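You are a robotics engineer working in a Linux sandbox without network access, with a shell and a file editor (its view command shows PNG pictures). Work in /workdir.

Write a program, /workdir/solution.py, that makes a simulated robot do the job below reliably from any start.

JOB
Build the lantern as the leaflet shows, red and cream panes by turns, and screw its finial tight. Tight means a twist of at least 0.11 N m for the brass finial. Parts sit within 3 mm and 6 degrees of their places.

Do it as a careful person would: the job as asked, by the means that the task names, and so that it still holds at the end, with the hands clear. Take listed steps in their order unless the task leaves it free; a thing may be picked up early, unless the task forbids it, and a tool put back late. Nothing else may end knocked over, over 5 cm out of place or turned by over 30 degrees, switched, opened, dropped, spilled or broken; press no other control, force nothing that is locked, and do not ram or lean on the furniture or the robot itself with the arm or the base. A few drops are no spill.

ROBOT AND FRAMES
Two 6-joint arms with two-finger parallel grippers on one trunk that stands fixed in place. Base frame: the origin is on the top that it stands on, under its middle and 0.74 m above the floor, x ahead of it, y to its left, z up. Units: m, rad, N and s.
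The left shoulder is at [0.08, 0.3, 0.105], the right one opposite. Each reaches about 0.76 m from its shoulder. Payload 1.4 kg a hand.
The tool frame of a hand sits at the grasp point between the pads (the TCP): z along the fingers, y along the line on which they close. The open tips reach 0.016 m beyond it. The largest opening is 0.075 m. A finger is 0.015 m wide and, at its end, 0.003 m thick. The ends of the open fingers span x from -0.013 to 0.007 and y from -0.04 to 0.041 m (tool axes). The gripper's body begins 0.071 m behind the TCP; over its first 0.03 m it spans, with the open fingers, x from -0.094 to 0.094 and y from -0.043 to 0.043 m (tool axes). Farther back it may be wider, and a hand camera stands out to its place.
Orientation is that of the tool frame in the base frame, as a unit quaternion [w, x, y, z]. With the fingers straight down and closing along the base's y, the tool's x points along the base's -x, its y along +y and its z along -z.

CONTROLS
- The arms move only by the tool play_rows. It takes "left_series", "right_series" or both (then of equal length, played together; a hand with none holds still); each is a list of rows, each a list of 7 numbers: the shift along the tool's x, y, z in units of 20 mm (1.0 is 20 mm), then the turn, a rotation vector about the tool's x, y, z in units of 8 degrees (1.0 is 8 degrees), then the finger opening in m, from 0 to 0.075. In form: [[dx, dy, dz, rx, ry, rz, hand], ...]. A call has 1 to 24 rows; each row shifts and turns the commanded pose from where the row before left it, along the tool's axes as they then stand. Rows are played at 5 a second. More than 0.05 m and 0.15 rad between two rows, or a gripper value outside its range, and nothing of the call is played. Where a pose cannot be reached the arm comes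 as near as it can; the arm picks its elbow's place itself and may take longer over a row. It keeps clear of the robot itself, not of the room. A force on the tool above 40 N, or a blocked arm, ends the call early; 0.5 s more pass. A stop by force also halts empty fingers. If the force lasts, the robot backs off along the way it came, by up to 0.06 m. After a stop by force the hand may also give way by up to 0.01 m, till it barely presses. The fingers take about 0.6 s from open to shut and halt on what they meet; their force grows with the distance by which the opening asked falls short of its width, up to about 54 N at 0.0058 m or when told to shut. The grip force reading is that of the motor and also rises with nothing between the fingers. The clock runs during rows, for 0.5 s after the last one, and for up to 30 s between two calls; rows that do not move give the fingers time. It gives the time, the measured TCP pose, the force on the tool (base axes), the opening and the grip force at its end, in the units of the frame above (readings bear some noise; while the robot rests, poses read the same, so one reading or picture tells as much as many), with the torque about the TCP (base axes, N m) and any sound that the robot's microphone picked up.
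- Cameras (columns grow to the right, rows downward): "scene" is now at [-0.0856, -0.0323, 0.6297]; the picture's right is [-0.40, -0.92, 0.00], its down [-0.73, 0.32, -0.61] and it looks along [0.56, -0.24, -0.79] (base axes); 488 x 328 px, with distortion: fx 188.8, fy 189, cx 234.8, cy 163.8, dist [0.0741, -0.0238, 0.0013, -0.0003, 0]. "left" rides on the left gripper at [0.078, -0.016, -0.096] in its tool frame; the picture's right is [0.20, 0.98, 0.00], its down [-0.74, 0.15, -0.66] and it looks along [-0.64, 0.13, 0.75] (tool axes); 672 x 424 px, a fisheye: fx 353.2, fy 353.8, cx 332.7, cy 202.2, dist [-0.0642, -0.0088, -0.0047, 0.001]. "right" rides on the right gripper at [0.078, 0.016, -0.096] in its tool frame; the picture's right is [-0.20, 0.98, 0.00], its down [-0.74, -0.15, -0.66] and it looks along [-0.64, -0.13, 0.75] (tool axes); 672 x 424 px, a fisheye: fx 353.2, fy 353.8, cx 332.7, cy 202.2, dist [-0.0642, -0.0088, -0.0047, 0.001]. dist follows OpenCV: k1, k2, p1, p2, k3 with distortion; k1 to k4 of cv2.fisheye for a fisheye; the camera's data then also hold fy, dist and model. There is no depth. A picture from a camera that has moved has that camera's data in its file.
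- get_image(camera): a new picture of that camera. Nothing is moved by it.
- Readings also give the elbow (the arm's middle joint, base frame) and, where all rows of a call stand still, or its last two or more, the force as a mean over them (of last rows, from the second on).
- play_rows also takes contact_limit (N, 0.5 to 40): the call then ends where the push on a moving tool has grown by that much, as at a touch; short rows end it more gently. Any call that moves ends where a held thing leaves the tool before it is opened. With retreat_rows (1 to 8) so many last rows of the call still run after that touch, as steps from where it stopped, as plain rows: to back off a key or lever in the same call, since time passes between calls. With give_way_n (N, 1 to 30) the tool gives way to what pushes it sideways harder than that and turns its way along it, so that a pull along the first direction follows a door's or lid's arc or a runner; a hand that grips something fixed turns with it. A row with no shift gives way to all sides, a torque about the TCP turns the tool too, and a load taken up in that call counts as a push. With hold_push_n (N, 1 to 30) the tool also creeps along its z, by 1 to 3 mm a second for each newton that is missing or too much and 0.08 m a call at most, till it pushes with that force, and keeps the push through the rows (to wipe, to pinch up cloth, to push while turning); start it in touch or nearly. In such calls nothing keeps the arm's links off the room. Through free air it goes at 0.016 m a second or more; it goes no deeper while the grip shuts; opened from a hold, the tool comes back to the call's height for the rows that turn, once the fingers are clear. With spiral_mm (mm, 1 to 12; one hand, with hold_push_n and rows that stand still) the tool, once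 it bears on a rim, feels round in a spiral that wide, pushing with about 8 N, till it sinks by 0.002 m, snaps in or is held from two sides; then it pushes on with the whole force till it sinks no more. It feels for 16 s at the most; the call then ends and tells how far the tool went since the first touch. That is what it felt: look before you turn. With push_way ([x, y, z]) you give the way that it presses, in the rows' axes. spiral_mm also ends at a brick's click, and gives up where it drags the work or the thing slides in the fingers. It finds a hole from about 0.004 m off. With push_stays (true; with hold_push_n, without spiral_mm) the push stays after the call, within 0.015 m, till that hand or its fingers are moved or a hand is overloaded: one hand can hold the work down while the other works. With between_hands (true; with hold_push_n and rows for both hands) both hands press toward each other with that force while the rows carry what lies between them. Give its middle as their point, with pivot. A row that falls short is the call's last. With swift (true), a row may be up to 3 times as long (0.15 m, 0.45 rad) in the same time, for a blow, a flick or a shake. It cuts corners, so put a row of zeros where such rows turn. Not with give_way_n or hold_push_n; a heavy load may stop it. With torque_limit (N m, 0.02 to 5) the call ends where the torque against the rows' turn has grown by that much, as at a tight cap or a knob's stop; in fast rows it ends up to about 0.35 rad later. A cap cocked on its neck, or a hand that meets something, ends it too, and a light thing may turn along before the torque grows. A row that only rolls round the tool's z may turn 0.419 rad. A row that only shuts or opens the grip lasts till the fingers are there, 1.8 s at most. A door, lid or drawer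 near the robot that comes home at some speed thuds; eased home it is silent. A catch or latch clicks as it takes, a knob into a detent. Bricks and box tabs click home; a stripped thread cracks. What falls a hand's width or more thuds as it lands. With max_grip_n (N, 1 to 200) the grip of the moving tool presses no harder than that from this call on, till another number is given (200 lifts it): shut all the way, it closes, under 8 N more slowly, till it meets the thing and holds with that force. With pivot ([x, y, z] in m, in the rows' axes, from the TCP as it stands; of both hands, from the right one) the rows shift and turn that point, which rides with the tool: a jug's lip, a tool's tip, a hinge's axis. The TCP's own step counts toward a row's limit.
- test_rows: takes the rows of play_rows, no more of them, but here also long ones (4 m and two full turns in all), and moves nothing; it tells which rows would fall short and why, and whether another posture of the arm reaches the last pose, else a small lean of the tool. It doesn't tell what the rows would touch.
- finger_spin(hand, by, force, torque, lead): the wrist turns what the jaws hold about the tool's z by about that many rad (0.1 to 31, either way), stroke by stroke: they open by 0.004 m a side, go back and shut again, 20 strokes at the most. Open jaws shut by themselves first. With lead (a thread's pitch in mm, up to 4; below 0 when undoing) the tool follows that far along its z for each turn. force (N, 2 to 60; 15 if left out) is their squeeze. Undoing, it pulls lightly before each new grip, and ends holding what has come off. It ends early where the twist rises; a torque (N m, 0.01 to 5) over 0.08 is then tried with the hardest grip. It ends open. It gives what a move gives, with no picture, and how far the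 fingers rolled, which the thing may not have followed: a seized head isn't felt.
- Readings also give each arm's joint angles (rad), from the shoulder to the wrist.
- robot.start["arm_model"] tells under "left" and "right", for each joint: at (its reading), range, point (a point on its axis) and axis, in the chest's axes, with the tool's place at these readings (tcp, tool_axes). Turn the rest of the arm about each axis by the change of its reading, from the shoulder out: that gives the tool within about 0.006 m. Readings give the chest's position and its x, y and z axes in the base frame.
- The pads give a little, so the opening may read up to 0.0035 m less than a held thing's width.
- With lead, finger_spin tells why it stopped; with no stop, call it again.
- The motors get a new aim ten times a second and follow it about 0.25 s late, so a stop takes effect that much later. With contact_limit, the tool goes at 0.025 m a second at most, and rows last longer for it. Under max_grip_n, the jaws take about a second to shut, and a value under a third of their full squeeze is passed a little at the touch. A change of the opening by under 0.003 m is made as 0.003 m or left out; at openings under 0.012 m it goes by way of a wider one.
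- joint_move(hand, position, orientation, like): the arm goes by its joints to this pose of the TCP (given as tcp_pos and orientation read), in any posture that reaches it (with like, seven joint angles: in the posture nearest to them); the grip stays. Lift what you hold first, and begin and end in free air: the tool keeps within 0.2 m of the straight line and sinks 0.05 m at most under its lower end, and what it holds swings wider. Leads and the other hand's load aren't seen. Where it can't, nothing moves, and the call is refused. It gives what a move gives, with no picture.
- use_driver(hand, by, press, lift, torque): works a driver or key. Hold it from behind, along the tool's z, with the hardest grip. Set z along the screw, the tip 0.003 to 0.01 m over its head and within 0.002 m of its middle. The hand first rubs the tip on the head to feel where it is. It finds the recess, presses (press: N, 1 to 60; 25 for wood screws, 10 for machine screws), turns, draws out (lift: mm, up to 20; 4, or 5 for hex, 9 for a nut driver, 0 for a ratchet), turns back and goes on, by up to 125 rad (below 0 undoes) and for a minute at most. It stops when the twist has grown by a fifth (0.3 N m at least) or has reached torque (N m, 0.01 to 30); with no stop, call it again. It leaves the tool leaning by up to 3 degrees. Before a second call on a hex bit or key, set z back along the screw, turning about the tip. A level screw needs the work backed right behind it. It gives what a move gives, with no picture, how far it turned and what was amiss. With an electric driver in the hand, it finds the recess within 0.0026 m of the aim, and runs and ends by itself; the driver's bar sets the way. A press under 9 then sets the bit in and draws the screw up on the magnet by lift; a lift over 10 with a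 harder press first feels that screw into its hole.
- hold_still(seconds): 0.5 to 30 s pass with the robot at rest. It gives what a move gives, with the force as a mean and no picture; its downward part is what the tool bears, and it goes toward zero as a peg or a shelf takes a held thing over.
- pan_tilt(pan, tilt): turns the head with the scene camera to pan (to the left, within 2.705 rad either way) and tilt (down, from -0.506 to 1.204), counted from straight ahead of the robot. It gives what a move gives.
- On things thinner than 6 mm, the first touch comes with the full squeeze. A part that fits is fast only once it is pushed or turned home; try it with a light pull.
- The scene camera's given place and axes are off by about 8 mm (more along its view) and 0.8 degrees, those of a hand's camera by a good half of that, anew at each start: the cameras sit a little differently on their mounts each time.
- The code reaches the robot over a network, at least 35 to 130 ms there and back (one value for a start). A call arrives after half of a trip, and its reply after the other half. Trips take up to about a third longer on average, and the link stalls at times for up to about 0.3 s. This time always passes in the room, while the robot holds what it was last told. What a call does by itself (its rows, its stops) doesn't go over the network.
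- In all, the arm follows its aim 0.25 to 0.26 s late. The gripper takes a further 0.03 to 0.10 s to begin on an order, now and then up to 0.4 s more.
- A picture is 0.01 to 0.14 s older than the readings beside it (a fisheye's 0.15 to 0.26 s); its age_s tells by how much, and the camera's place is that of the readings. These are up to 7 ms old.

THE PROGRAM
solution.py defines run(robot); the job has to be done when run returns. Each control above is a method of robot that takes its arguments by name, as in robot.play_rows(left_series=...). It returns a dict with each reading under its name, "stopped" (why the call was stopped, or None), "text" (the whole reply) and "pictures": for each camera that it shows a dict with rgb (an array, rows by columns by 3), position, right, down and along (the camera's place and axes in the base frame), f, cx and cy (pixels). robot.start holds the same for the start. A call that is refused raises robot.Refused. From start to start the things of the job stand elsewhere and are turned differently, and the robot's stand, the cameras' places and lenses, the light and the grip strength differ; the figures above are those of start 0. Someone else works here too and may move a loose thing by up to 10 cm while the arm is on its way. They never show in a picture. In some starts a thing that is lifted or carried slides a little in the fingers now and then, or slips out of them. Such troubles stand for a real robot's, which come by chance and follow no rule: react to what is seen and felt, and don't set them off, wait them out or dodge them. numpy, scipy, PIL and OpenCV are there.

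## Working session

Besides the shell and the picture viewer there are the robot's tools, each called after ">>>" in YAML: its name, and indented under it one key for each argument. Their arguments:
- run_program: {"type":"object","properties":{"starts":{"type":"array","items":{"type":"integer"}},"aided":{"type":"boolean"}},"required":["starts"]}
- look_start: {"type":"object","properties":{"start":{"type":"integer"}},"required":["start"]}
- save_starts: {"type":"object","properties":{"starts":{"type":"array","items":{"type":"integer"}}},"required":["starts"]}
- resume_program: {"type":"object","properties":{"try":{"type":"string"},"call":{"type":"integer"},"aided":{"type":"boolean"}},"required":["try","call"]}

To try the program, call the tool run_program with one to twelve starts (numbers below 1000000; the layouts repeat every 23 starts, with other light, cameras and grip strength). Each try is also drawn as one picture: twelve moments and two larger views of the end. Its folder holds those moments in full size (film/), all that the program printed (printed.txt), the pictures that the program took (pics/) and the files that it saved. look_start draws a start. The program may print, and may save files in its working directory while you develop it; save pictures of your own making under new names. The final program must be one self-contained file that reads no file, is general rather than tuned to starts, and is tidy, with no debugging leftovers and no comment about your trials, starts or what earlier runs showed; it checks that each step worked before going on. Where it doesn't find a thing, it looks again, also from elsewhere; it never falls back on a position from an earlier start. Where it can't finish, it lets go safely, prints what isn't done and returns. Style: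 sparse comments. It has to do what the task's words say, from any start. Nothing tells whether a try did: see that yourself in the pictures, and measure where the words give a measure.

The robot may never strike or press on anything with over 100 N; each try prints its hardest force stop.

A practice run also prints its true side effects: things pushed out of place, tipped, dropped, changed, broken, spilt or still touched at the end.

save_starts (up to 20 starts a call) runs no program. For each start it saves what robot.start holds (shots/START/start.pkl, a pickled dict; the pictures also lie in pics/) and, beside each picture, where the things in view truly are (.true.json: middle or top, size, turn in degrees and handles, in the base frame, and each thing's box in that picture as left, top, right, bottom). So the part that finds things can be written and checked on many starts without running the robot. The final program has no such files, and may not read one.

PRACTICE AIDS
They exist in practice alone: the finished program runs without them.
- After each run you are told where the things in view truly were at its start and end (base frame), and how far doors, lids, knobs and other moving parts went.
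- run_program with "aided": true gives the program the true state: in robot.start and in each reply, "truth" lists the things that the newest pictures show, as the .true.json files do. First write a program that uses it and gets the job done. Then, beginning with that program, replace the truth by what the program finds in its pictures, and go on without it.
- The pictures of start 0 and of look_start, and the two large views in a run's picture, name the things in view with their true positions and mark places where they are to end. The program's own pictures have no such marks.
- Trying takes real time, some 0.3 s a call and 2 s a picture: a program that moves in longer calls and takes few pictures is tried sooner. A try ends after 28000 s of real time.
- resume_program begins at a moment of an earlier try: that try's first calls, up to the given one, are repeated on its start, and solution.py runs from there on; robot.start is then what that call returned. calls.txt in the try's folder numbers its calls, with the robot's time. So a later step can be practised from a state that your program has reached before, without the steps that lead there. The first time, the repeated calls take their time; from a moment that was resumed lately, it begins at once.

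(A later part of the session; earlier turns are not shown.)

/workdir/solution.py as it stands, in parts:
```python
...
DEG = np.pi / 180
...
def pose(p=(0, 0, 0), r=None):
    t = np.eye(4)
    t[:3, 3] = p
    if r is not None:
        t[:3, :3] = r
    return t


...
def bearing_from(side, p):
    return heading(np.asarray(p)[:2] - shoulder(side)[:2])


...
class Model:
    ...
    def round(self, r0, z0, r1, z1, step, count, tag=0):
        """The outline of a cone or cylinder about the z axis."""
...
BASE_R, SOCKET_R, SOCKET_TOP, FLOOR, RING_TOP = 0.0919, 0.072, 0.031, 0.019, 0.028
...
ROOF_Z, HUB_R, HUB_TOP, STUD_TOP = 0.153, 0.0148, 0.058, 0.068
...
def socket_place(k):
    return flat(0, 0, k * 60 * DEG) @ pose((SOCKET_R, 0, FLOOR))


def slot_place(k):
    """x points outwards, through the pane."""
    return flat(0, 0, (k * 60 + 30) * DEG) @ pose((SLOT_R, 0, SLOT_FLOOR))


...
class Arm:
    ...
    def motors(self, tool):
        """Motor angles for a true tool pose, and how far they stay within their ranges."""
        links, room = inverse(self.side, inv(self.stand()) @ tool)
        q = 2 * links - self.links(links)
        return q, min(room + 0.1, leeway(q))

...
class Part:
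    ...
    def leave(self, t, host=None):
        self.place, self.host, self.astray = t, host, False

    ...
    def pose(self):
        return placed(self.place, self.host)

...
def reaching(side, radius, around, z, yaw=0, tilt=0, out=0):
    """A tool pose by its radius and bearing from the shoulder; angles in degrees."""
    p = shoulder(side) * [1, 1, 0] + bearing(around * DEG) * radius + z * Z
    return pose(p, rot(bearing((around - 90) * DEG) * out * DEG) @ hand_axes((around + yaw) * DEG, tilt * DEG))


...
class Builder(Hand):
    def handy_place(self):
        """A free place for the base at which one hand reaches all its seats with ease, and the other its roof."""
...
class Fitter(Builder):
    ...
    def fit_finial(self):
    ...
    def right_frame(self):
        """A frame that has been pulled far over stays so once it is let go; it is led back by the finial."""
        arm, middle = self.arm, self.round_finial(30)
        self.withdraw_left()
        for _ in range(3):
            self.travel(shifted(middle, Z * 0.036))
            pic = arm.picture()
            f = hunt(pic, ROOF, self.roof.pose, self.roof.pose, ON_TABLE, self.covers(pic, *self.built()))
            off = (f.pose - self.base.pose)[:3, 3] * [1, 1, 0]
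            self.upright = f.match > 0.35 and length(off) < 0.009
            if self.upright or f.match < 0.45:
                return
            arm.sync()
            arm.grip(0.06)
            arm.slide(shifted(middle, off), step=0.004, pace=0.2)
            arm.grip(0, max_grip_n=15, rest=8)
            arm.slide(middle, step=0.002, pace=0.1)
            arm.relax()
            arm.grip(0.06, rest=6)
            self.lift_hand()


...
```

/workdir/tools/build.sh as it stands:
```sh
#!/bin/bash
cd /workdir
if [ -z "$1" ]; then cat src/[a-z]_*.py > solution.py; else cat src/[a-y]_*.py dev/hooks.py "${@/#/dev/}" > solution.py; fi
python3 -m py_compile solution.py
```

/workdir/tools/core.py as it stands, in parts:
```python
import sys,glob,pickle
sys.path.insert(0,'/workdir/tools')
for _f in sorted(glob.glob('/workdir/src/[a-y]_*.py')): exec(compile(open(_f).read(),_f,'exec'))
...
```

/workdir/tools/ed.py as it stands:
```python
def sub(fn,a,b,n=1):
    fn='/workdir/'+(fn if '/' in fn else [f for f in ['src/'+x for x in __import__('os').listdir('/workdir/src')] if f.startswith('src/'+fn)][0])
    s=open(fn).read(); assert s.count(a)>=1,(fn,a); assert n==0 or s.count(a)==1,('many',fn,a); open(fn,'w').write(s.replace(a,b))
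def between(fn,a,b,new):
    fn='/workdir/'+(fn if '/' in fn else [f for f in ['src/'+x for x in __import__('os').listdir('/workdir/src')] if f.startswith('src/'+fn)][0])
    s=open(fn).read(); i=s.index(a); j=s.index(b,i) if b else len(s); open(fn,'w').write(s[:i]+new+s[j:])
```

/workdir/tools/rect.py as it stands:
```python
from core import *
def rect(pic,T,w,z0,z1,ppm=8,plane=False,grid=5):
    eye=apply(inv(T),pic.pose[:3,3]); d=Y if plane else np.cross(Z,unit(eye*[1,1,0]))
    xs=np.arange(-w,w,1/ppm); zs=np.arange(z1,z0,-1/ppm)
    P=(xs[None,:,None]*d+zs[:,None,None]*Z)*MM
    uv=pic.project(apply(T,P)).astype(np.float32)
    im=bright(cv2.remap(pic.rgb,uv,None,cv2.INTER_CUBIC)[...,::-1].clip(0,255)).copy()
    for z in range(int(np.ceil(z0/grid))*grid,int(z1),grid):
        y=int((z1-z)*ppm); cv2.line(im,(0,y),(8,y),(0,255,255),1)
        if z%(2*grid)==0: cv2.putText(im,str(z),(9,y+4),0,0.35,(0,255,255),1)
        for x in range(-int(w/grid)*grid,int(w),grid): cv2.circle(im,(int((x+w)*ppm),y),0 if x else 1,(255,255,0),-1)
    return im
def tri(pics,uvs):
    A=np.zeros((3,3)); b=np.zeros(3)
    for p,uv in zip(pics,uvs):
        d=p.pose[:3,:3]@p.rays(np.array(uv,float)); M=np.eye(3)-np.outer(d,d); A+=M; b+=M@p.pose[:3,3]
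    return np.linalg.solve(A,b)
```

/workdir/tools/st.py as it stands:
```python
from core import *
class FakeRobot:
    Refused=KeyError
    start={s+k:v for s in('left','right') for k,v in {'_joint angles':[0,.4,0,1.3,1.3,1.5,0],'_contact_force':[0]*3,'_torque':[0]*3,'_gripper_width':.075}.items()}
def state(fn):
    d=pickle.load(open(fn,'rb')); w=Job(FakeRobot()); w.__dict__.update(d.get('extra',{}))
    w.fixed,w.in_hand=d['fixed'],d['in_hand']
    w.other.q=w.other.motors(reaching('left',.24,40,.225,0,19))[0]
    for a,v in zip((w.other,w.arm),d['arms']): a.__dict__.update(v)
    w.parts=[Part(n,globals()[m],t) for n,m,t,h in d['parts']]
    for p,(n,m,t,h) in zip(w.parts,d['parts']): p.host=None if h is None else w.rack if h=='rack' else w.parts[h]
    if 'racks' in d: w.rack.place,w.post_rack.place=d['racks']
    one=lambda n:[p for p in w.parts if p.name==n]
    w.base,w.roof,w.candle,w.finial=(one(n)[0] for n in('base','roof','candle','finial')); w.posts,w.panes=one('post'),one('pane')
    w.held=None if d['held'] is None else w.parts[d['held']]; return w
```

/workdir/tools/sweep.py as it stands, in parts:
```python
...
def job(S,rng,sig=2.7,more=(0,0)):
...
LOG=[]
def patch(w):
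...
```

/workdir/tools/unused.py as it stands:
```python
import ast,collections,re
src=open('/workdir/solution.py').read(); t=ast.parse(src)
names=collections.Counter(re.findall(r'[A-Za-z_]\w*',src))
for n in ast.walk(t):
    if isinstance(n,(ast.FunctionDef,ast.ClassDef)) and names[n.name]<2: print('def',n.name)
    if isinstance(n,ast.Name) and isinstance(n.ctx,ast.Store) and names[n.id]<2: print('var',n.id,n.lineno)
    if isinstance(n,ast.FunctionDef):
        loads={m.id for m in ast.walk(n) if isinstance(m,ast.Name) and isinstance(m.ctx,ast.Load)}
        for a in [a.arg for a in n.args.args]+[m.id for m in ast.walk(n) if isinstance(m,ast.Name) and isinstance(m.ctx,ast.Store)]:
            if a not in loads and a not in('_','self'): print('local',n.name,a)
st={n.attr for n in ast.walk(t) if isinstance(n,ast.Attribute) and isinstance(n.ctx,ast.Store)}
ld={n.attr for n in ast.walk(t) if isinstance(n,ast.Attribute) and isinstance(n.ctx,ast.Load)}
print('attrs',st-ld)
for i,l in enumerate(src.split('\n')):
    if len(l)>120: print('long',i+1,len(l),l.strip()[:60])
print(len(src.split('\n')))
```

>>> resume_program:
  try: "063_start94"
  call: 747
  aided: true

```text
start 94: the program ran to its end; ended at 1329 s after 94 calls; force stops 0; side effects: none; picture: runs/072_start94/film.png
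truly, at the start (base frame, m): lantern base middle [0.409, -0.203, 0.016], turned 83.0 degrees; electric candle middle [0.261, -0.203, 0.033], turned -155.0 degrees; lantern post middle [0.207, 0.069, 0.075], turned -90.0 degrees; red silk pane middle [0.227, -0.382, 0.069], turned -90.0 degrees; lantern post middle [0.207, 0.023, 0.075], turned -90.0 degrees; cream silk pane middle [0.362, -0.382, 0.069], turned -90.0 degrees; lantern post middle [0.207, -0.023, 0.075], turned -90.0 degrees; red silk pane middle [0.272, -0.382, 0.069], turned -90.0 degrees; lantern post middle [0.253, 0.069, 0.075], turned -90.0 degrees; cream silk pane middle [0.407, -0.382, 0.069], turned -90.0 degrees; lantern post middle [0.253, 0.023, 0.075], turned -90.0 degrees; red silk pane middle [0.317, -0.382, 0.069], turned -90.0 degrees; lantern post middle [0.253, -0.023, 0.075], turned -90.0 degrees; cream silk pane middle [0.452, -0.382, 0.069], turned -90.0 degrees; lantern roof middle [0.399, 0.027, 0.034], turned -99.0 degrees; model leg middle [0.367, 0.348, 0.033], turned -90.0 degrees
truly, at the end (base frame, m): lantern base middle [0.292, -0.2, 0.016], turned 84.0 degrees; electric candle middle [0.292, -0.2, 0.051], turned -176.0 degrees; lantern post middle [0.234, -0.157, 0.092], turned -142.0 degrees; red silk pane middle [0.231, -0.194, 0.084], turned 84.0 degrees; lantern post middle [0.3, -0.128, 0.092], turned -110.0 degrees; cream silk pane middle [0.255, -0.251, 0.084], turned -36.0 degrees; red silk pane middle [0.317, -0.258, 0.084], turned 23.0 degrees; lantern post middle [0.226, -0.229, 0.092], turned -130.0 degrees; cream silk pane middle [0.267, -0.144, 0.084], turned 24.0 degrees; lantern post middle [0.284, -0.272, 0.092], turned -141.0 degrees; red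 silk pane middle [0.327, -0.152, 0.084], turned -36.0 degrees; lantern post middle [0.35, -0.243, 0.092], turned -142.0 degrees; cream silk pane middle [0.354, -0.207, 0.084], turned 84.0 degrees; lantern roof middle [0.292, -0.2, 0.187], turned -96.0 degrees; brass finial middle [0.292, -0.2, 0.237], turned 136.0 degrees; model leg middle [0.271, 0.348, 0.033], turned -90.0 degrees
on base [0.292, -0.2] 84.0 | po1 [0 0 0] 0 | pa1 [-1  0  0] 0 | po0 [ 0 -2  0] 0 | pa2 [ 0 -1  0] 0 | pa3 [ 1 -1  0] 0 | po2 [0 0 0] 0 | pa0 [-1  0  0] 0 | po3 [0 1 0] 0 | po4 [ 0 -1  0] 0 | pa4 [ 0 -1  0] 0 | roof [ -1.  -0. 188.] yaw -1 tilt 1
pulled base [0.292, -0.2] 84.0 | po1 [ 0 -1  0] 0 | pa1 [-1  0  0] 0 | po0 [-1 -1  0] 0 | pa2 [1 0 0] 0 | pa3 [ 1 -1  0] 0 | po2 [0 0 0] 0 | pa0 [-1  0  0] 0 | po3 [0 0 0] 0 | po4 [0 0 0] 0 | pa4 [0 0 0] 0 | roof [  0.   0. 187.] yaw -0 tilt 0
 hunt 0.82/108 [ -2.1   1.  152.6] t1266 c807
righted True base [0.292, -0.2] 84.0 | po1 [ 0 -1  0] 0 | pa1 [-1  0  0] 0 | po0 [-1 -1  0] 0 | pa2 [1 0 0] 0 | pa3 [ 1 -1  0] 0 | po2 [0 0 0] 0 | pa0 [-1  0  0] 0 | po3 [0 0 0] 0 | po4 [0 0 0] 0 | pa4 [0 0 0] 0 | roof [  0.   0. 187.] yaw -0 tilt 0
pinched base [0.292, -0.2] 84.0 | po1 [ 0 -1  0] 0 | pa1 [-1  0  0] 0 | po0 [0 0 0] 0 | pa2 [1 0 0] 0 | pa3 [ 1 -1  0] 0 | po2 [0 0 0] 0 | pa0 [-1  0  0] 0 | po3 [0 0 0] 0 | pa5 [-3  0  0] 3 | pa4 [0 0 0] 0 | roof [  0.   0. 188.] yaw -0 tilt 1
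 hunt 0.86/110 [ -1.6   1.1 152.3] t1322 c838
again True base [0.292, -0.2] 84.0 | po1 [ 0 -1  0] 0 | pa1 [-1  0  0] 0 | po0 [0 0 0] 0 | pa2 [1 0 0] 0 | pa3 [ 1 -1  0] 0 | po2 [0 0 0] 0 | pa0 [-1  0  0] 0 | po3 [0 0 0] 0 | pa5 [-3  0  0] 3 | pa4 [0 0 0] 0 | roof [  0.   0. 187.] yaw -0 tilt 0
```

```bash
cd /workdir/tools; python3 - <<'EOF'
from ed import *
sub('j_','"""A frame that has been pulled far over stays so once it is let go; it is led back by the finial."""','"""Lets the roof go and checks that it stands over the base; a frame that leans is led back by the finial."""')
EOF
cd /workdir; tools/build.sh; cd tools; python3 unused.py; awk 'length>120' ../solution.py | wc -l
cat > /tmp/sw3.py <<'EOF'
import sys; sys.path.insert(0,'/workdir/tools')
import sweep as SW
from st import *
import time
for seed in range(int(sys.argv[1]),int(sys.argv[2])):
    S=[0,2,3,5,7,8,11,14,15,16,17,24,27][seed%13]; rng=np.random.default_rng(seed); SW.LOG.clear(); t0=time.time()
    w=SW.job(S,rng); SW.patch(w); w.candle.leave(pose(Z*FLOOR),w.base); w.base.leave(w.handy_place())
    for k,p in enumerate(w.posts): p.leave(socket_place(k),w.base)
    for k,p in enumerate(w.panes): p.leave(slot_place(k),w.base)
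    w.roof.leave(pose(Z*ROOF_Z),w.base); w.arm.q=w.arm.motors(reaching('right',.25,bearing_from('right',w.base.pose[:3,3])/DEG,.26,0,20))[0]
    sd=w.set_down
    def set_down(t): SW.LOG.append('set %s'%(t[:2,3]-w.base.pose[:2,3]).round(2)); sd(t)
    w.set_down=set_down
    try: w.fit_finial(); r='ok'
    except Trouble as e: r='FAIL %s'%e
    print(seed,'S',S,r,SW.LOG,'%.0fs'%(time.time()-t0),flush=True)
EOF
(timeout 400 python3 /tmp/sw3.py 0 13 > /tmp/o1.txt 2>&1 &) ; timeout 400 python3 /tmp/sw3.py 13 26 > /tmp/o2.txt 2>&1; sleep 10; cat /tmp/o1.txt /tmp/o2.txt
```

```text
def run
attrs set()
2888
0
0 S 0 ok ['pinch 28/112'] 6s
1 S 2 ok ['MAKESHIFT finial w25', 'set [ 0.15 -0.01]', 'pinch 33/112'] 37s
2 S 3 ok ['MAKESHIFT finial w25', 'set [ 0.15 -0.01]', 'pinch 31/112', 'stroke spare -0.006 clear 0.0111'] 39s
3 S 5 ok ['MAKESHIFT finial w25', 'set [ 0.15 -0.01]', 'pinch 31/112'] 28s
4 S 7 ok ['pinch 32/112'] 6s
5 S 8 ok ['pinch 30/112'] 7s
6 S 11 ok ['MAKESHIFT finial w25', 'set [-0.17 -0.16]', 'pinch 48/112'] 15s
13 S 0 ok ['pinch 31/112'] 6s
14 S 2 ok ['pinch 32/112', 'stroke spare -0.006 clear 0.0111'] 6s
15 S 3 ok ['pinch 32/112'] 6s
16 S 5 ok ['pinch 22/112'] 6s
17 S 7 ok ['pinch 28/112'] 7s
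18 S 8 ok ['pinch 34/112'] 6s
19 S 11 ok ['pinch 48/112'] 6s
20 S 14 ok ['pinch 21/112'] 6s
21 S 15 ok ['MAKESHIFT finial w25', 'set [-0.21 -0.13]', 'pinch 36/112'] 16s
22 S 16 ok ['MAKESHIFT finial w25', 'set [ 0.15 -0.01]', 'pinch 36/112'] 43s
23 S 17 ok ['pinch 9/78', 'stroke spare -0.006 clear 0.0111'] 8s
24 S 24 ok ['pinch 33/112'] 7s
25 S 27 ok ['pinch 33/112', 'stroke spare -0.006 clear 0.0111'] 6s
```

```bash
sleep 45; cat /tmp/o1.txt; pgrep -fa sw3; cd /workdir; rm -rf src_073; cp -r src src_073; tools/build.sh; diff -r src_063 src
```

```text
0 S 0 ok ['pinch 28/112'] 6s
1 S 2 ok ['MAKESHIFT finial w25', 'set [ 0.15 -0.01]', 'pinch 33/112'] 37s
2 S 3 ok ['MAKESHIFT finial w25', 'set [ 0.15 -0.01]', 'pinch 31/112', 'stroke spare -0.006 clear 0.0111'] 39s
3 S 5 ok ['MAKESHIFT finial w25', 'set [ 0.15 -0.01]', 'pinch 31/112'] 28s
4 S 7 ok ['pinch 32/112'] 6s
5 S 8 ok ['pinch 30/112'] 7s
6 S 11 ok ['MAKESHIFT finial w25', 'set [-0.17 -0.16]', 'pinch 48/112'] 15s
7 S 14 ok ['pinch 23/112'] 7s
8 S 15 ok ['MAKESHIFT finial w25', 'set [-0.21 -0.13]', 'pinch 20/112'] 11s
9 S 16 ok ['pinch 32/112'] 6s
10 S 17 ok ['pinch 9/78'] 8s
11 S 24 ok ['pinch 33/112'] 6s
18080 timeout 400 python3 /tmp/sw3.py 0 13
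diff -r src_063/g_work.py src/g_work.py
156c156
<                 arm.grip(0.022, rest=2)
---
>                 arm.grip(0.022 if self.left_holds in self.panes else 0.06, rest=4)
diff -r src_063/h_hand.py src/h_hand.py
32a33,38
> def skew_hold(skew, tilt):
>     """A hold on the lying finial between its point and the rim of its foot."""
>     middle = (0, -np.sign(skew) * FINIAL_R / 2, 0.0207)
>     return pose(middle, rot(X * skew * DEG) @ hand_axes(0, tilt * DEG)) @ pose((0.0015, 0, -0.009))
> 
> 
66c72,75
<                            for t in (48, 62, 76, 90, 104, 118, 132) for s in (1, -1)])],
---
>                            for t in (48, 62, 76, 90, 104, 118, 132) for s in (1, -1)]),
>                dict(holds=[(6 + abs(t - 90) / 8, skew_hold(skew, s * t))
>                            for t in (62, 76, 90, 104, 118) for s in (1, -1) for skew in (60, -60)],
>                     width=0.041, opening=0.058)],
84a94,95
>     if abs(z[1]) > 0.7:
>         return in_hand
diff -r src_063/i_build.py src/i_build.py
330c330
<         return spots + [(cost + 3, t) for cost, t in self.free_spots(
---
>         spots += [(cost + 3, t) for cost, t in self.free_spots(
331a332,335
>         if part is self.finial:
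>             # The left arm will reach for the roof from its side.
>             return [(cost + 60 * max(0.0, t[1, 3] - self.base.pose[1, 3]), t) for cost, t in spots]
>         return spots
diff -r src_063/j_finial.py src/j_finial.py
12c12
<         self.tight, self.pinches_tried = False, itertools.count()
---
>         self.tight, self.upright, self.pinches_tried = False, False, itertools.count()
15a16
>         self.roof.leave(same_turn(pose(Z * ROOF_Z), self.roof.place), self.base)
84c85,89
<         seat = pose(Z * (HUB_TOP + THREAD))
---
>         finial, seat = self.finial, pose(Z * (HUB_TOP + THREAD))
>         loose, target = finial.host is None and self.held is None, self.roof.pose @ seat
>         if loose and self.hold_for(finial, target) is None:
>             self.withdraw_left()
>             self.restand(finial, target)
87,89c92,94
<         if self.finial.host is None:
<             if self.held is None:
<                 self.fetch(self.finial, self.roof.pose @ seat)
---
>         if loose:
>             self.fetch(finial, target)
>         if finial.host is None:
91a97,117
> 
>     def right_frame(self):
>         """Lets the roof go and checks that it stands over the base; a frame that leans is led back by the finial."""
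>         arm, middle = self.arm, self.round_finial(30)
>         self.withdraw_left()
>         for _ in range(3):
>             self.travel(shifted(middle, Z * 0.036))
>             pic = arm.picture()
>             f = hunt(pic, ROOF, self.roof.pose, self.roof.pose, ON_TABLE, self.covers(pic, *self.built()))
>             off = (f.pose - self.base.pose)[:3, 3] * [1, 1, 0]
>             self.upright = f.match > 0.35 and length(off) < 0.009
>             if self.upright or f.match < 0.45:
>                 return
>             arm.sync()
>             arm.grip(0.06)
>             arm.slide(shifted(middle, off), step=0.004, pace=0.2)
>             arm.grip(0, max_grip_n=15, rest=8)
>             arm.slide(middle, step=0.002, pace=0.1)
>             arm.relax()
>             arm.grip(0.06, rest=6)
>             self.lift_hand()
diff -r src_063/k_job.py src/k_job.py
40c40,42
<         self.fit_finial()
---
>         if not self.tight:
>             self.fit_finial()
>         self.right_frame()
42c44
<     def persevere(self, patience=6):
---
>     def persevere(self, patience=8):
78c80
<         if self.tight:
---
>         if self.upright:
79a82,83
>         elif self.tight:
>             print("Not done: the finial is tight, but the frame isn't seen to stand upright.")
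```

```bash
sleep 20; tail -2 /tmp/o1.txt; pgrep -fa sw3
```

```text
11 S 24 ok ['pinch 33/112'] 6s
12 S 27 ok ['MAKESHIFT finial w25', 'set [ 0.15 -0.01]', 'pinch 33/112'] 34s
```

>>> run_program:
  starts: [53,54,61,72,93,108]

```text
start 53: the program ran to its end; ended at 1909 s after 1121 calls; force stops 0; side effects: none; picture: runs/073_start53/film.png
truly, at the start (base frame, m): lantern base middle [0.36, -0.206, 0.016], turned 23.0 degrees; electric candle middle [0.148, -0.435, 0.033], turned 3.0 degrees; lantern post middle [0.207, 0.069, 0.075], turned -90.0 degrees; red silk pane middle [0.227, -0.382, 0.069], turned -90.0 degrees; lantern post middle [0.207, 0.023, 0.075], turned -90.0 degrees; cream silk pane middle [0.362, -0.382, 0.069], turned -90.0 degrees; lantern post middle [0.207, -0.023, 0.075], turned -90.0 degrees; red silk pane middle [0.272, -0.382, 0.069], turned -90.0 degrees; lantern post middle [0.253, 0.069, 0.075], turned -90.0 degrees; cream silk pane middle [0.411, -0.383, 0.069], turned -90.0 degrees; lantern post middle [0.253, 0.023, 0.075], turned -90.0 degrees; red silk pane middle [0.317, -0.382, 0.069], turned -90.0 degrees; lantern post middle [0.253, -0.023, 0.075], turned -90.0 degrees; cream silk pane middle [0.452, -0.382, 0.069], turned -90.0 degrees; lantern roof middle [0.365, 0.031, 0.034], turned -92.0 degrees; brass finial middle [0.277, -0.491, 0.012], turned -167.0 degrees
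truly, at the end (base frame, m): lantern base middle [0.31, -0.196, 0.016], turned 24.0 degrees; electric candle middle [0.31, -0.196, 0.051], turned 102.0 degrees; lantern post middle [0.252, -0.153, 0.092], turned -110.0 degrees; red silk pane middle [0.249, -0.188, 0.084], turned 84.0 degrees; lantern post middle [0.318, -0.124, 0.092], turned -125.0 degrees; cream silk pane middle [0.273, -0.246, 0.084], turned -37.0 degrees; red silk pane middle [0.335, -0.253, 0.084], turned 24.0 degrees; lantern post middle [0.244, -0.225, 0.092], turned -111.0 degrees; cream silk pane middle [0.285, -0.139, 0.084], turned 24.0 degrees; lantern post middle [0.302, -0.267, 0.092], turned -140.0 degrees; lantern post middle [0.368, -0.238, 0.092], turned 177.0 degrees; cream silk pane middle [0.372, -0.203, 0.084], turned 84.0 degrees; lantern roof middle [0.31, -0.196, 0.187], turned -96.0 degrees; brass finial middle [0.31, -0.196, 0.232], turned 176.0 degrees; model leg middle [0.319, 0.348, 0.033], turned -90.0 degrees; model leg middle [0.271, 0.348, 0.033], turned -90.0 degrees
The lantern is built and its finial is tight.

start 54: the program ran to its end; ended at 1682 s after 1088 calls; force stops 0; side effects: none; picture: runs/073_start54/film.png
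truly, at the start (base frame, m): lantern base middle [0.386, -0.192, 0.016], turned 71.0 degrees; electric candle middle [0.177, -0.303, 0.033], turned 80.0 degrees; lantern post middle [0.207, 0.069, 0.075], turned -90.0 degrees; red silk pane middle [0.227, -0.382, 0.069], turned -90.0 degrees; lantern post middle [0.207, 0.023, 0.075], turned -90.0 degrees; cream silk pane middle [0.362, -0.382, 0.069], turned -90.0 degrees; lantern post middle [0.207, -0.023, 0.075], turned -90.0 degrees; red silk pane middle [0.272, -0.382, 0.069], turned -90.0 degrees; lantern post middle [0.253, 0.069, 0.075], turned -90.0 degrees; cream silk pane middle [0.41, -0.382, 0.069], turned -90.0 degrees; lantern post middle [0.253, 0.023, 0.075], turned -90.0 degrees; red silk pane middle [0.317, -0.382, 0.069], turned -90.0 degrees; lantern post middle [0.253, -0.023, 0.075], turned -90.0 degrees; cream silk pane middle [0.452, -0.382, 0.069], turned -90.0 degrees; lantern roof middle [0.414, 0.037, 0.034], turned 11.0 degrees; brass finial middle [0.237, -0.494, 0.012], turned -103.0 degrees
truly, at the end (base frame, m): lantern base middle [0.317, -0.196, 0.016], turned 83.0 degrees; electric candle middle [0.316, -0.197, 0.051], turned 86.0 degrees; lantern post middle [0.308, -0.268, 0.092], turned -161.0 degrees; red silk pane middle [0.255, -0.189, 0.084], turned 83.0 degrees; lantern post middle [0.375, -0.239, 0.092], turned -155.0 degrees; cream silk pane middle [0.279, -0.246, 0.084], turned -37.0 degrees; red silk pane middle [0.341, -0.254, 0.084], turned 23.0 degrees; lantern post middle [0.25, -0.225, 0.092], turned -127.0 degrees; cream silk pane middle [0.291, -0.139, 0.084], turned 23.0 degrees; lantern post middle [0.259, -0.153, 0.092], turned -130.0 degrees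; lantern post middle [0.325, -0.125, 0.092], turned -129.0 degrees; cream silk pane middle [0.378, -0.204, 0.084], turned 83.0 degrees; lantern roof middle [0.317, -0.196, 0.187], turned -37.0 degrees; brass finial middle [0.508, -0.279, 0.012], turned 72.0 degrees; model leg middle [0.319, 0.348, 0.033], turned -90.0 degrees; model leg middle [0.271, 0.348, 0.033], turned -90.0 degrees
Setback: the finial is not where it was.
Setback: the hand can't get at the finial.
Setback: the hand can't get at the finial.
Setback: the hand can't get at the finial.
Setback: the hand can't get at the finial.
Setback: the hand can't get at the finial.
Setback: the hand can't get at the finial.
Setback: the hand can't get at the finial.
Not done: 1 x finial not fitted, finial not tight.

start 61: the program ran to its end; ended at 1858 s after 1073 calls; force stops 0; side effects: none; picture: runs/073_start61/film.png
truly, at the start (base frame, m): lantern base middle [0.258, -0.394, 0.016], turned -179.0 degrees; electric candle middle [0.075, -0.446, 0.033], turned -174.0 degrees; lantern post middle [0.157, -0.081, 0.075], turned -90.0 degrees; red silk pane middle [0.177, -0.532, 0.069], turned -90.0 degrees; lantern post middle [0.157, -0.127, 0.075], turned -90.0 degrees; cream silk pane middle [0.312, -0.532, 0.069], turned -90.0 degrees; lantern post middle [0.157, -0.173, 0.075], turned -90.0 degrees; red silk pane middle [0.222, -0.532, 0.069], turned -90.0 degrees; lantern post middle [0.203, -0.081, 0.075], turned -90.0 degrees; cream silk pane middle [0.357, -0.532, 0.069], turned -90.0 degrees; lantern post middle [0.203, -0.127, 0.075], turned -90.0 degrees; red silk pane middle [0.267, -0.532, 0.069], turned -90.0 degrees; lantern post middle [0.203, -0.173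, 0.075], turned -90.0 degrees; cream silk pane middle [0.402, -0.532, 0.069], turned -90.0 degrees; lantern roof middle [0.354, -0.147, 0.034], turned 56.0 degrees; brass finial middle [0.382, -0.618, 0.012], turned -72.0 degrees
truly, at the end (base frame, m): lantern base middle [0.307, -0.361, 0.016], turned 165.0 degrees; electric candle middle [0.308, -0.361, 0.051], turned -114.0 degrees; lantern post middle [0.256, -0.412, 0.092], turned 170.0 degrees; red silk pane middle [0.247, -0.379, 0.084], turned -75.0 degrees; lantern post middle [0.326, -0.431, 0.092], turned -179.0 degrees; cream silk pane middle [0.263, -0.317, 0.084], turned 46.0 degrees; red silk pane middle [0.322, -0.301, 0.084], turned -15.0 degrees; lantern post middle [0.237, -0.343, 0.092], turned -163.0 degrees; cream silk pane middle [0.292, -0.418, 0.084], turned -15.0 degrees; lantern post middle [0.287, -0.292, 0.092], turned -118.0 degrees; red silk pane middle [0.351, -0.405, 0.084], turned 46.0 degrees; lantern post middle [0.357, -0.31, 0.092], turned -118.0 degrees; lantern roof middle [0.307, -0.361, 0.187], turned -15.0 degrees; brass finial middle [0.307, -0.361, 0.232], turned -174.0 degrees; long apron middle [0.35, 0.383, 0.016], turned -90.0 degrees; stone plinth middle [0.235, 0.383, 0.008], turned -90.0 degrees
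The lantern is built and its finial is tight.

start 72: the program ran to its end; ended at 1804 s after 1017 calls; force stops 0; side effects: none; picture: runs/073_start72/film.png
truly, at the start (base frame, m): lantern base middle [0.348, -0.185, 0.016], turned 87.0 degrees; electric candle middle [0.206, -0.153, 0.033], turned 88.0 degrees; lantern post middle [0.207, 0.069, 0.075], turned -90.0 degrees; red silk pane middle [0.227, -0.382, 0.069], turned -90.0 degrees; lantern post middle [0.207, 0.023, 0.075], turned -90.0 degrees; cream silk pane middle [0.362, -0.382, 0.069], turned -90.0 degrees; lantern post middle [0.207, -0.023, 0.075], turned -90.0 degrees; red silk pane middle [0.272, -0.382, 0.069], turned -90.0 degrees; lantern post middle [0.253, 0.069, 0.075], turned -90.0 degrees; cream silk pane middle [0.407, -0.382, 0.069], turned -90.0 degrees; lantern post middle [0.253, 0.023, 0.075], turned -90.0 degrees; red silk pane middle [0.317, -0.382, 0.069], turned -90.0 degrees; lantern post middle [0.253, -0.023, 0.075], turned -90.0 degrees; cream silk pane middle [0.452, -0.382, 0.069], turned -90.0 degrees; lantern roof middle [0.378, 0.026, 0.034], turned -91.0 degrees; brass finial middle [0.383, -0.504, 0.012], turned -41.0 degrees
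truly, at the end (base frame, m): lantern base middle [0.319, -0.198, 0.016], turned 82.0 degrees; electric candle middle [0.319, -0.198, 0.051], turned 65.0 degrees; lantern post middle [0.308, -0.269, 0.092], turned -155.0 degrees; red silk pane middle [0.257, -0.19, 0.084], turned 82.0 degrees; lantern post middle [0.375, -0.242, 0.092], turned -156.0 degrees; cream silk pane middle [0.28, -0.246, 0.084], turned -38.0 degrees; red silk pane middle [0.342, -0.256, 0.084], turned 21.0 degrees; lantern post middle [0.252, -0.225, 0.092], turned -125.0 degrees; cream silk pane middle [0.295, -0.141, 0.084], turned 22.0 degrees; lantern post middle [0.262, -0.154, 0.092], turned -128.0 degrees; red silk pane middle [0.358, -0.149, 0.084], turned -38.0 degrees; lantern post middle [0.329, -0.127, 0.092], turned -128.0 degrees; cream silk pane middle [0.381, -0.207, 0.084], turned 82.0 degrees; lantern roof middle [0.318, -0.198, 0.187], turned -98.0 degrees; brass finial middle [0.318, -0.198, 0.232], turned 179.0 degrees; model leg middle [0.319, 0.348, 0.033], turned -90.0 degrees
The lantern is built and its finial is tight.

start 93: the program ran to its end; ended at 1721 s after 1038 calls; force stops 0; side effects: none; picture: runs/073_start93/film.png
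truly, at the start (base frame, m): lantern base middle [0.351, -0.182, 0.016], turned -92.0 degrees; electric candle middle [0.135, -0.446, 0.033], turned 58.0 degrees; lantern post middle [0.207, 0.069, 0.075], turned -90.0 degrees; red silk pane middle [0.227, -0.382, 0.069], turned -90.0 degrees; lantern post middle [0.207, 0.023, 0.075], turned -90.0 degrees; cream silk pane middle [0.362, -0.382, 0.069], turned -90.0 degrees; lantern post middle [0.207, -0.023, 0.075], turned -90.0 degrees; red silk pane middle [0.272, -0.382, 0.069], turned -90.0 degrees; lantern post middle [0.253, 0.069, 0.075], turned -90.0 degrees; cream silk pane middle [0.407, -0.382, 0.069], turned -90.0 degrees; lantern post middle [0.253, 0.023, 0.075], turned -90.0 degrees; red silk pane middle [0.317, -0.382, 0.069], turned -90.0 degrees; lantern post middle [0.253, -0.023, 0.075], turned -90.0 degrees; cream silk pane middle [0.452, -0.382, 0.069], turned -90.0 degrees; lantern roof middle [0.379, 0.028, 0.034], turned -86.0 degrees; brass finial middle [0.432, -0.474, 0.012], turned -171.0 degrees
truly, at the end (base frame, m): lantern base middle [0.315, -0.195, 0.016], turned -97.0 degrees; electric candle middle [0.314, -0.195, 0.051], turned 161.0 degrees; lantern post middle [0.256, -0.152, 0.092], turned -111.0 degrees; red silk pane middle [0.253, -0.188, 0.084], turned 83.0 degrees; lantern post middle [0.323, -0.124, 0.092], turned -127.0 degrees; cream silk pane middle [0.277, -0.245, 0.084], turned -37.0 degrees; red silk pane middle [0.339, -0.253, 0.084], turned 23.0 degrees; lantern post middle [0.248, -0.224, 0.092], turned -127.0 degrees; cream silk pane middle [0.289, -0.138, 0.084], turned 23.0 degrees; lantern post middle [0.306, -0.266, 0.092], turned -135.0 degrees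; lantern post middle [0.372, -0.238, 0.092], turned -153.0 degrees; cream silk pane middle [0.376, -0.203, 0.084], turned 84.0 degrees; lantern roof middle [0.314, -0.195, 0.187], turned -97.0 degrees; brass finial middle [0.314, -0.195, 0.232], turned 179.0 degrees; model leg middle [0.319, 0.348, 0.033], turned -90.0 degrees; model leg middle [0.271, 0.348, 0.033], turned -90.0 degrees
The lantern is built and its finial is tight.

start 108: the program ran to its end; ended at 1842 s after 1130 calls; force stops 0; side effects: none; picture: runs/073_start108/film.png
truly, at the start (base frame, m): lantern base middle [0.395, -0.203, 0.016], turned -14.0 degrees; electric candle middle [0.263, -0.476, 0.033], turned 34.0 degrees; lantern post middle [0.207, 0.069, 0.075], turned -90.0 degrees; red silk pane middle [0.227, -0.382, 0.069], turned -90.0 degrees; lantern post middle [0.207, 0.023, 0.075], turned -90.0 degrees; cream silk pane middle [0.362, -0.382, 0.069], turned -90.0 degrees; lantern post middle [0.207, -0.023, 0.075], turned -90.0 degrees; red silk pane middle [0.272, -0.382, 0.069], turned -90.0 degrees; lantern post middle [0.253, 0.069, 0.075], turned -90.0 degrees; cream silk pane middle [0.404, -0.382, 0.069], turned -90.0 degrees; lantern post middle [0.253, 0.023, 0.075], turned -90.0 degrees; red silk pane middle [0.317, -0.382, 0.069], turned -90.0 degrees; lantern post middle [0.253, -0.023, 0.075], turned -90.0 degrees; cream silk pane middle [0.452, -0.382, 0.069], turned -90.0 degrees; lantern roof middle [0.392, 0.031, 0.034], turned -88.0 degrees; brass finial middle [0.41, -0.501, 0.012], turned -60.0 degrees
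truly, at the end (base frame, m): lantern base middle [0.288, -0.193, 0.016], turned -32.0 degrees; electric candle middle [0.287, -0.193, 0.051], turned 61.0 degrees; lantern post middle [0.227, -0.155, 0.092], turned -107.0 degrees; red silk pane middle [0.225, -0.192, 0.084], turned 88.0 degrees; lantern post middle [0.29, -0.121, 0.092], turned -122.0 degrees; cream silk pane middle [0.254, -0.246, 0.084], turned -32.0 degrees; lantern post middle [0.351, -0.16, 0.092], turned -122.0 degrees; red silk pane middle [0.316, -0.249, 0.084], turned 28.0 degrees; lantern post middle [0.224, -0.227, 0.092], turned -121.0 degrees; cream silk pane middle [0.258, -0.139, 0.084], turned 28.0 degrees; lantern post middle [0.285, -0.265, 0.092], turned -137.0 degrees; red silk pane middle [0.32, -0.14, 0.084], turned -32.0 degrees; lantern post middle [0.349, -0.232, 0.092], turned -131.0 degrees; cream silk pane middle [0.35, -0.196, 0.084], turned 88.0 degrees; lantern roof middle [0.287, -0.194, 0.187], turned -93.0 degrees; brass finial middle [0.287, -0.194, 0.232], turned -131.0 degrees
The lantern is built and its finial is tight.
```

```bash
cd /workdir; for d in runs/073_*; do echo $d $(date -r $d/printed.txt +%H:%M); done; grep -n "" runs/073_start54/calls.txt | sed -n '690,900p' | awk '{printf "%s:%s:%s  ", $1,$2,substr($4,1,4)} END {print ""}' | sed 's/[0-9]*:\([0-9]*:[0-9.]*:[a-z_]*\)/\1/g' | fold -w 220; ls runs/073_start54/pics | grep png | sort -n | tail -135 | head -60 | tr '\n' ' '; cat /tmp/t14.py
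```

```text
runs/073_start108 03:15
runs/073_start53 03:24
runs/073_start54 02:54
runs/073_start61 03:21
runs/073_start72 03:20
runs/073_start93 03:14
690:978.6:play  691:979.4:play  692:980.2:play  693:981.0:play  694:981.7:play  695:982.7:play  696:982.7:get_  697:983.6:play  698:984.4:play  699:985.1:play  700:985.9:play  701:986.7:play  702:987.4:play  703:988.8:pl
ay  704:989.6:play  705:990.3:play  706:991.1:play  707:991.9:play  708:992.6:play  709:993.4:play  710:994.1:play  711:996.3:play  712:997.1:play  713:997.9:play  714:998.6:play  715:1004.2:play  716:1007.9:play  717:10
09.1:play  718:1011.3:play  719:1011.3:get_  720:1013.7:play  721:1013.8:get_  722:1019.2:play  723:1019.2:get_  724:1024.8:play  725:1026.4:play  726:1026.5:get_  727:1031.9:play  728:1031.9:get_  729:1037.5:play  730:1
039.3:play  731:1039.4:get_  732:1044.4:play  733:1044.4:get_  734:1050.5:play  735:1051.4:play  736:1051.5:get_  737:1052.4:join  738:1054.2:play  739:1055.0:play  740:1055.7:play  741:1056.5:play  742:1060.5:play  743:
1061.2:play  744:1066.6:play  745:1070.3:play  746:1071.5:play  747:1073.9:play  748:1079.9:play  749:1081.7:play  750:1081.7:get_  751:1086.9:play  752:1087.0:get_  753:1092.6:play  754:1094.2:play  755:1094.2:get_  756
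:1099.6:play  757:1099.7:get_  758:1105.3:play  759:1106.9:play  760:1106.9:get_  761:1111.9:play  762:1112.0:get_  763:1117.7:play  764:1117.7:get_  765:1123.0:play  766:1123.0:get_  767:1123.9:join  768:1125.5:play  76
9:1126.2:play  770:1127.0:play  771:1128.0:play  772:1128.0:get_  773:1130.0:play  774:1132.8:play  775:1132.9:get_  776:1143.5:play  777:1148.6:play  778:1148.7:get_  779:1150.0:join  780:1150.9:play  781:1151.7:play  7
82:1152.5:play  783:1153.2:play  784:1154.2:play  785:1154.2:get_  786:1155.4:play  787:1156.2:play  788:1156.9:play  789:1159.5:play  790:1160.3:play  791:1161.0:play  792:1161.8:play  793:1162.6:play  794:1163.3:play  
795:1165.1:play  796:1166.3:play  797:1168.7:play  798:1168.7:get_  799:1168.9:get_  800:1174.8:play  801:1175.5:play  802:1176.8:play  803:1176.8:get_  804:1182.7:play  805:1186.0:play  806:1186.1:get_  807:1189.4:play 
 808:1189.5:get_  809:1192.9:play  810:1192.9:get_  811:1195.2:join  812:1196.8:play  813:1197.5:play  814:1198.3:play  815:1199.3:play  816:1199.3:get_  817:1201.7:play  818:1202.4:play  819:1203.2:play  820:1203.9:play
  821:1204.7:play  822:1205.7:play  823:1205.7:get_  824:1207.8:play  825:1211.5:play  826:1211.5:get_  827:1212.4:join  828:1214.5:play  829:1215.3:play  830:1216.2:play  831:1216.3:get_  832:1218.9:play  833:1221.3:pla
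y  834:1221.3:get_  835:1232.0:play  836:1236.7:play  837:1236.8:get_  838:1237.8:join  839:1239.0:play  840:1239.7:play  841:1240.5:play  842:1241.2:play  843:1242.0:play  844:1242.8:play  845:1243.6:play  846:1244.4:pl
ay  847:1245.4:play  848:1246.3:play  849:1246.4:get_  850:1247.4:play  851:1248.1:play  852:1248.9:play  853:1249.7:play  854:1250.4:play  855:1251.2:play  856:1252.0:play  857:1252.8:play  858:1253.5:play  859:1254.3:p
lay  860:1255.1:play  861:1255.8:play  862:1256.7:play  863:1257.5:play  864:1258.2:play  865:1259.0:play  866:1261.0:play  867:1261.7:play  868:1262.6:play  869:1263.4:play  870:1264.1:play  871:1264.9:play  872:1265.6:
play  873:1266.4:play  874:1267.2:play  875:1268.0:play  876:1268.8:play  877:1269.6:play  878:1270.3:play  879:1271.1:play  880:1272.0:play  881:1273.0:play  882:1273.8:play  883:1275.7:play  884:1276.9:play  885:1279.1
:play  886:1279.1:get_  887:1284.6:play  888:1287.6:play  889:1288.4:join  890:1288.4:get_  891:1290.2:play  892:1291.0:play  893:1291.8:play  894:1294.8:play  895:1295.5:play  896:1296.9:play  897:1297.7:join  898:1300.
0:play  899:1305.5:play  900:1305.5:get_  
451_right.png 469_right.png 490_right.png 493_right.png 499_right.png 505_right.png 511_right.png 526_right.png 529_right.png 535_right.png 540_right.png 555_right.png 617_right.png 622_right.png 668_right.png 671_right.png 679_right.png 686_right.png 695_right.png 722_right.png 726_right.png 730_right.png 736_right.png 747_right.png 771_right.png 773_right.png 775_right.png 778_right.png 780_right.png 783_right.png 785_right.png 789_right.png 803_right.png 805_right.png 808_right.png 810_right.png 814_right.png 816_right.png 818_right.png 820_right.png 826_right.png 829_right.png 832_right.png 839_right.png 853_right.png 854_right.png 858_left.png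 861_left.png 863_left.png 865_left.png 871_left.png 878_left.png 881_right.png 886_right.png 889_right.png 893_right.png 905_right.png 942_right.png 946_right.png 957_right.png import sys; sys.path.insert(0,'/workdir/tools')
from replay import *
def sheet(run,S,a,b,out,cols=5,scale=.42):
    P=saved(run,S); ims=[]
    for k,d in P.items():
        if a<=k<=b:
            im=np.ascontiguousarray(cv2.resize(bright(d['rgb'][...,::-1])[::-1,::-1],None,fx=scale,fy=scale,interpolation=cv2.INTER_AREA)); cv2.putText(im,str(k),(3,14),0,.5,(0,255,255),1); ims.append(im)
    mont(ims,out,cols,1)
if __name__=='__main__':
    sheet(*map(int,sys.argv[1:5]),sys.argv[5],*([int(sys.argv[6]),float(sys.argv[7])] if len(sys.argv)>6 else []))
```

```bash
cd /workdir; ls; diff -r src src_073 && echo same; wc -l src/*; cat /tmp/t14.py; cat /tmp/t20.py
```

```text
__pycache__
dev
pics
runs
shots
solution.py
src
src_040
src_041
src_043
src_047
src_050
src_052
src_056
src_058
src_059
src_060
src_063
src_073
start0
tools
view
same
   170 src/a_geom.py
   382 src/b_vision.py
   212 src/c_models.py
   268 src/d_arm.py
   344 src/e_find.py
   196 src/f_plan.py
   314 src/g_work.py
   227 src/h_hand.py
   563 src/i_build.py
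   117 src/j_finial.py
    87 src/k_job.py
     7 src/z_run.py
  2887 total
import sys; sys.path.insert(0,'/workdir/tools')
from replay import *
def sheet(run,S,a,b,out,cols=5,scale=.42):
    P=saved(run,S); ims=[]
    for k,d in P.items():
        if a<=k<=b:
            im=np.ascontiguousarray(cv2.resize(bright(d['rgb'][...,::-1])[::-1,::-1],None,fx=scale,fy=scale,interpolation=cv2.INTER_AREA)); cv2.putText(im,str(k),(3,14),0,.5,(0,255,255),1); ims.append(im)
    mont(ims,out,cols,1)
if __name__=='__main__':
    sheet(*map(int,sys.argv[1:5]),sys.argv[5],*([int(sys.argv[6]),float(sys.argv[7])] if len(sys.argv)>6 else []))
import sys; sys.path.insert(0,'/workdir/tools')
from replay import *
run,S=int(sys.argv[1]),int(sys.argv[2]); ks=list(map(int,sys.argv[4:])); P=saved(run,S); ims=[]
for k in ks:
    im=np.ascontiguousarray(bright(P[k]['rgb'][...,::-1])[::-1,::-1]); cv2.putText(im,str(k),(3,14),0,.5,(0,255,255),1); ims.append(im)
mont(ims,sys.argv[3],2,1)
```

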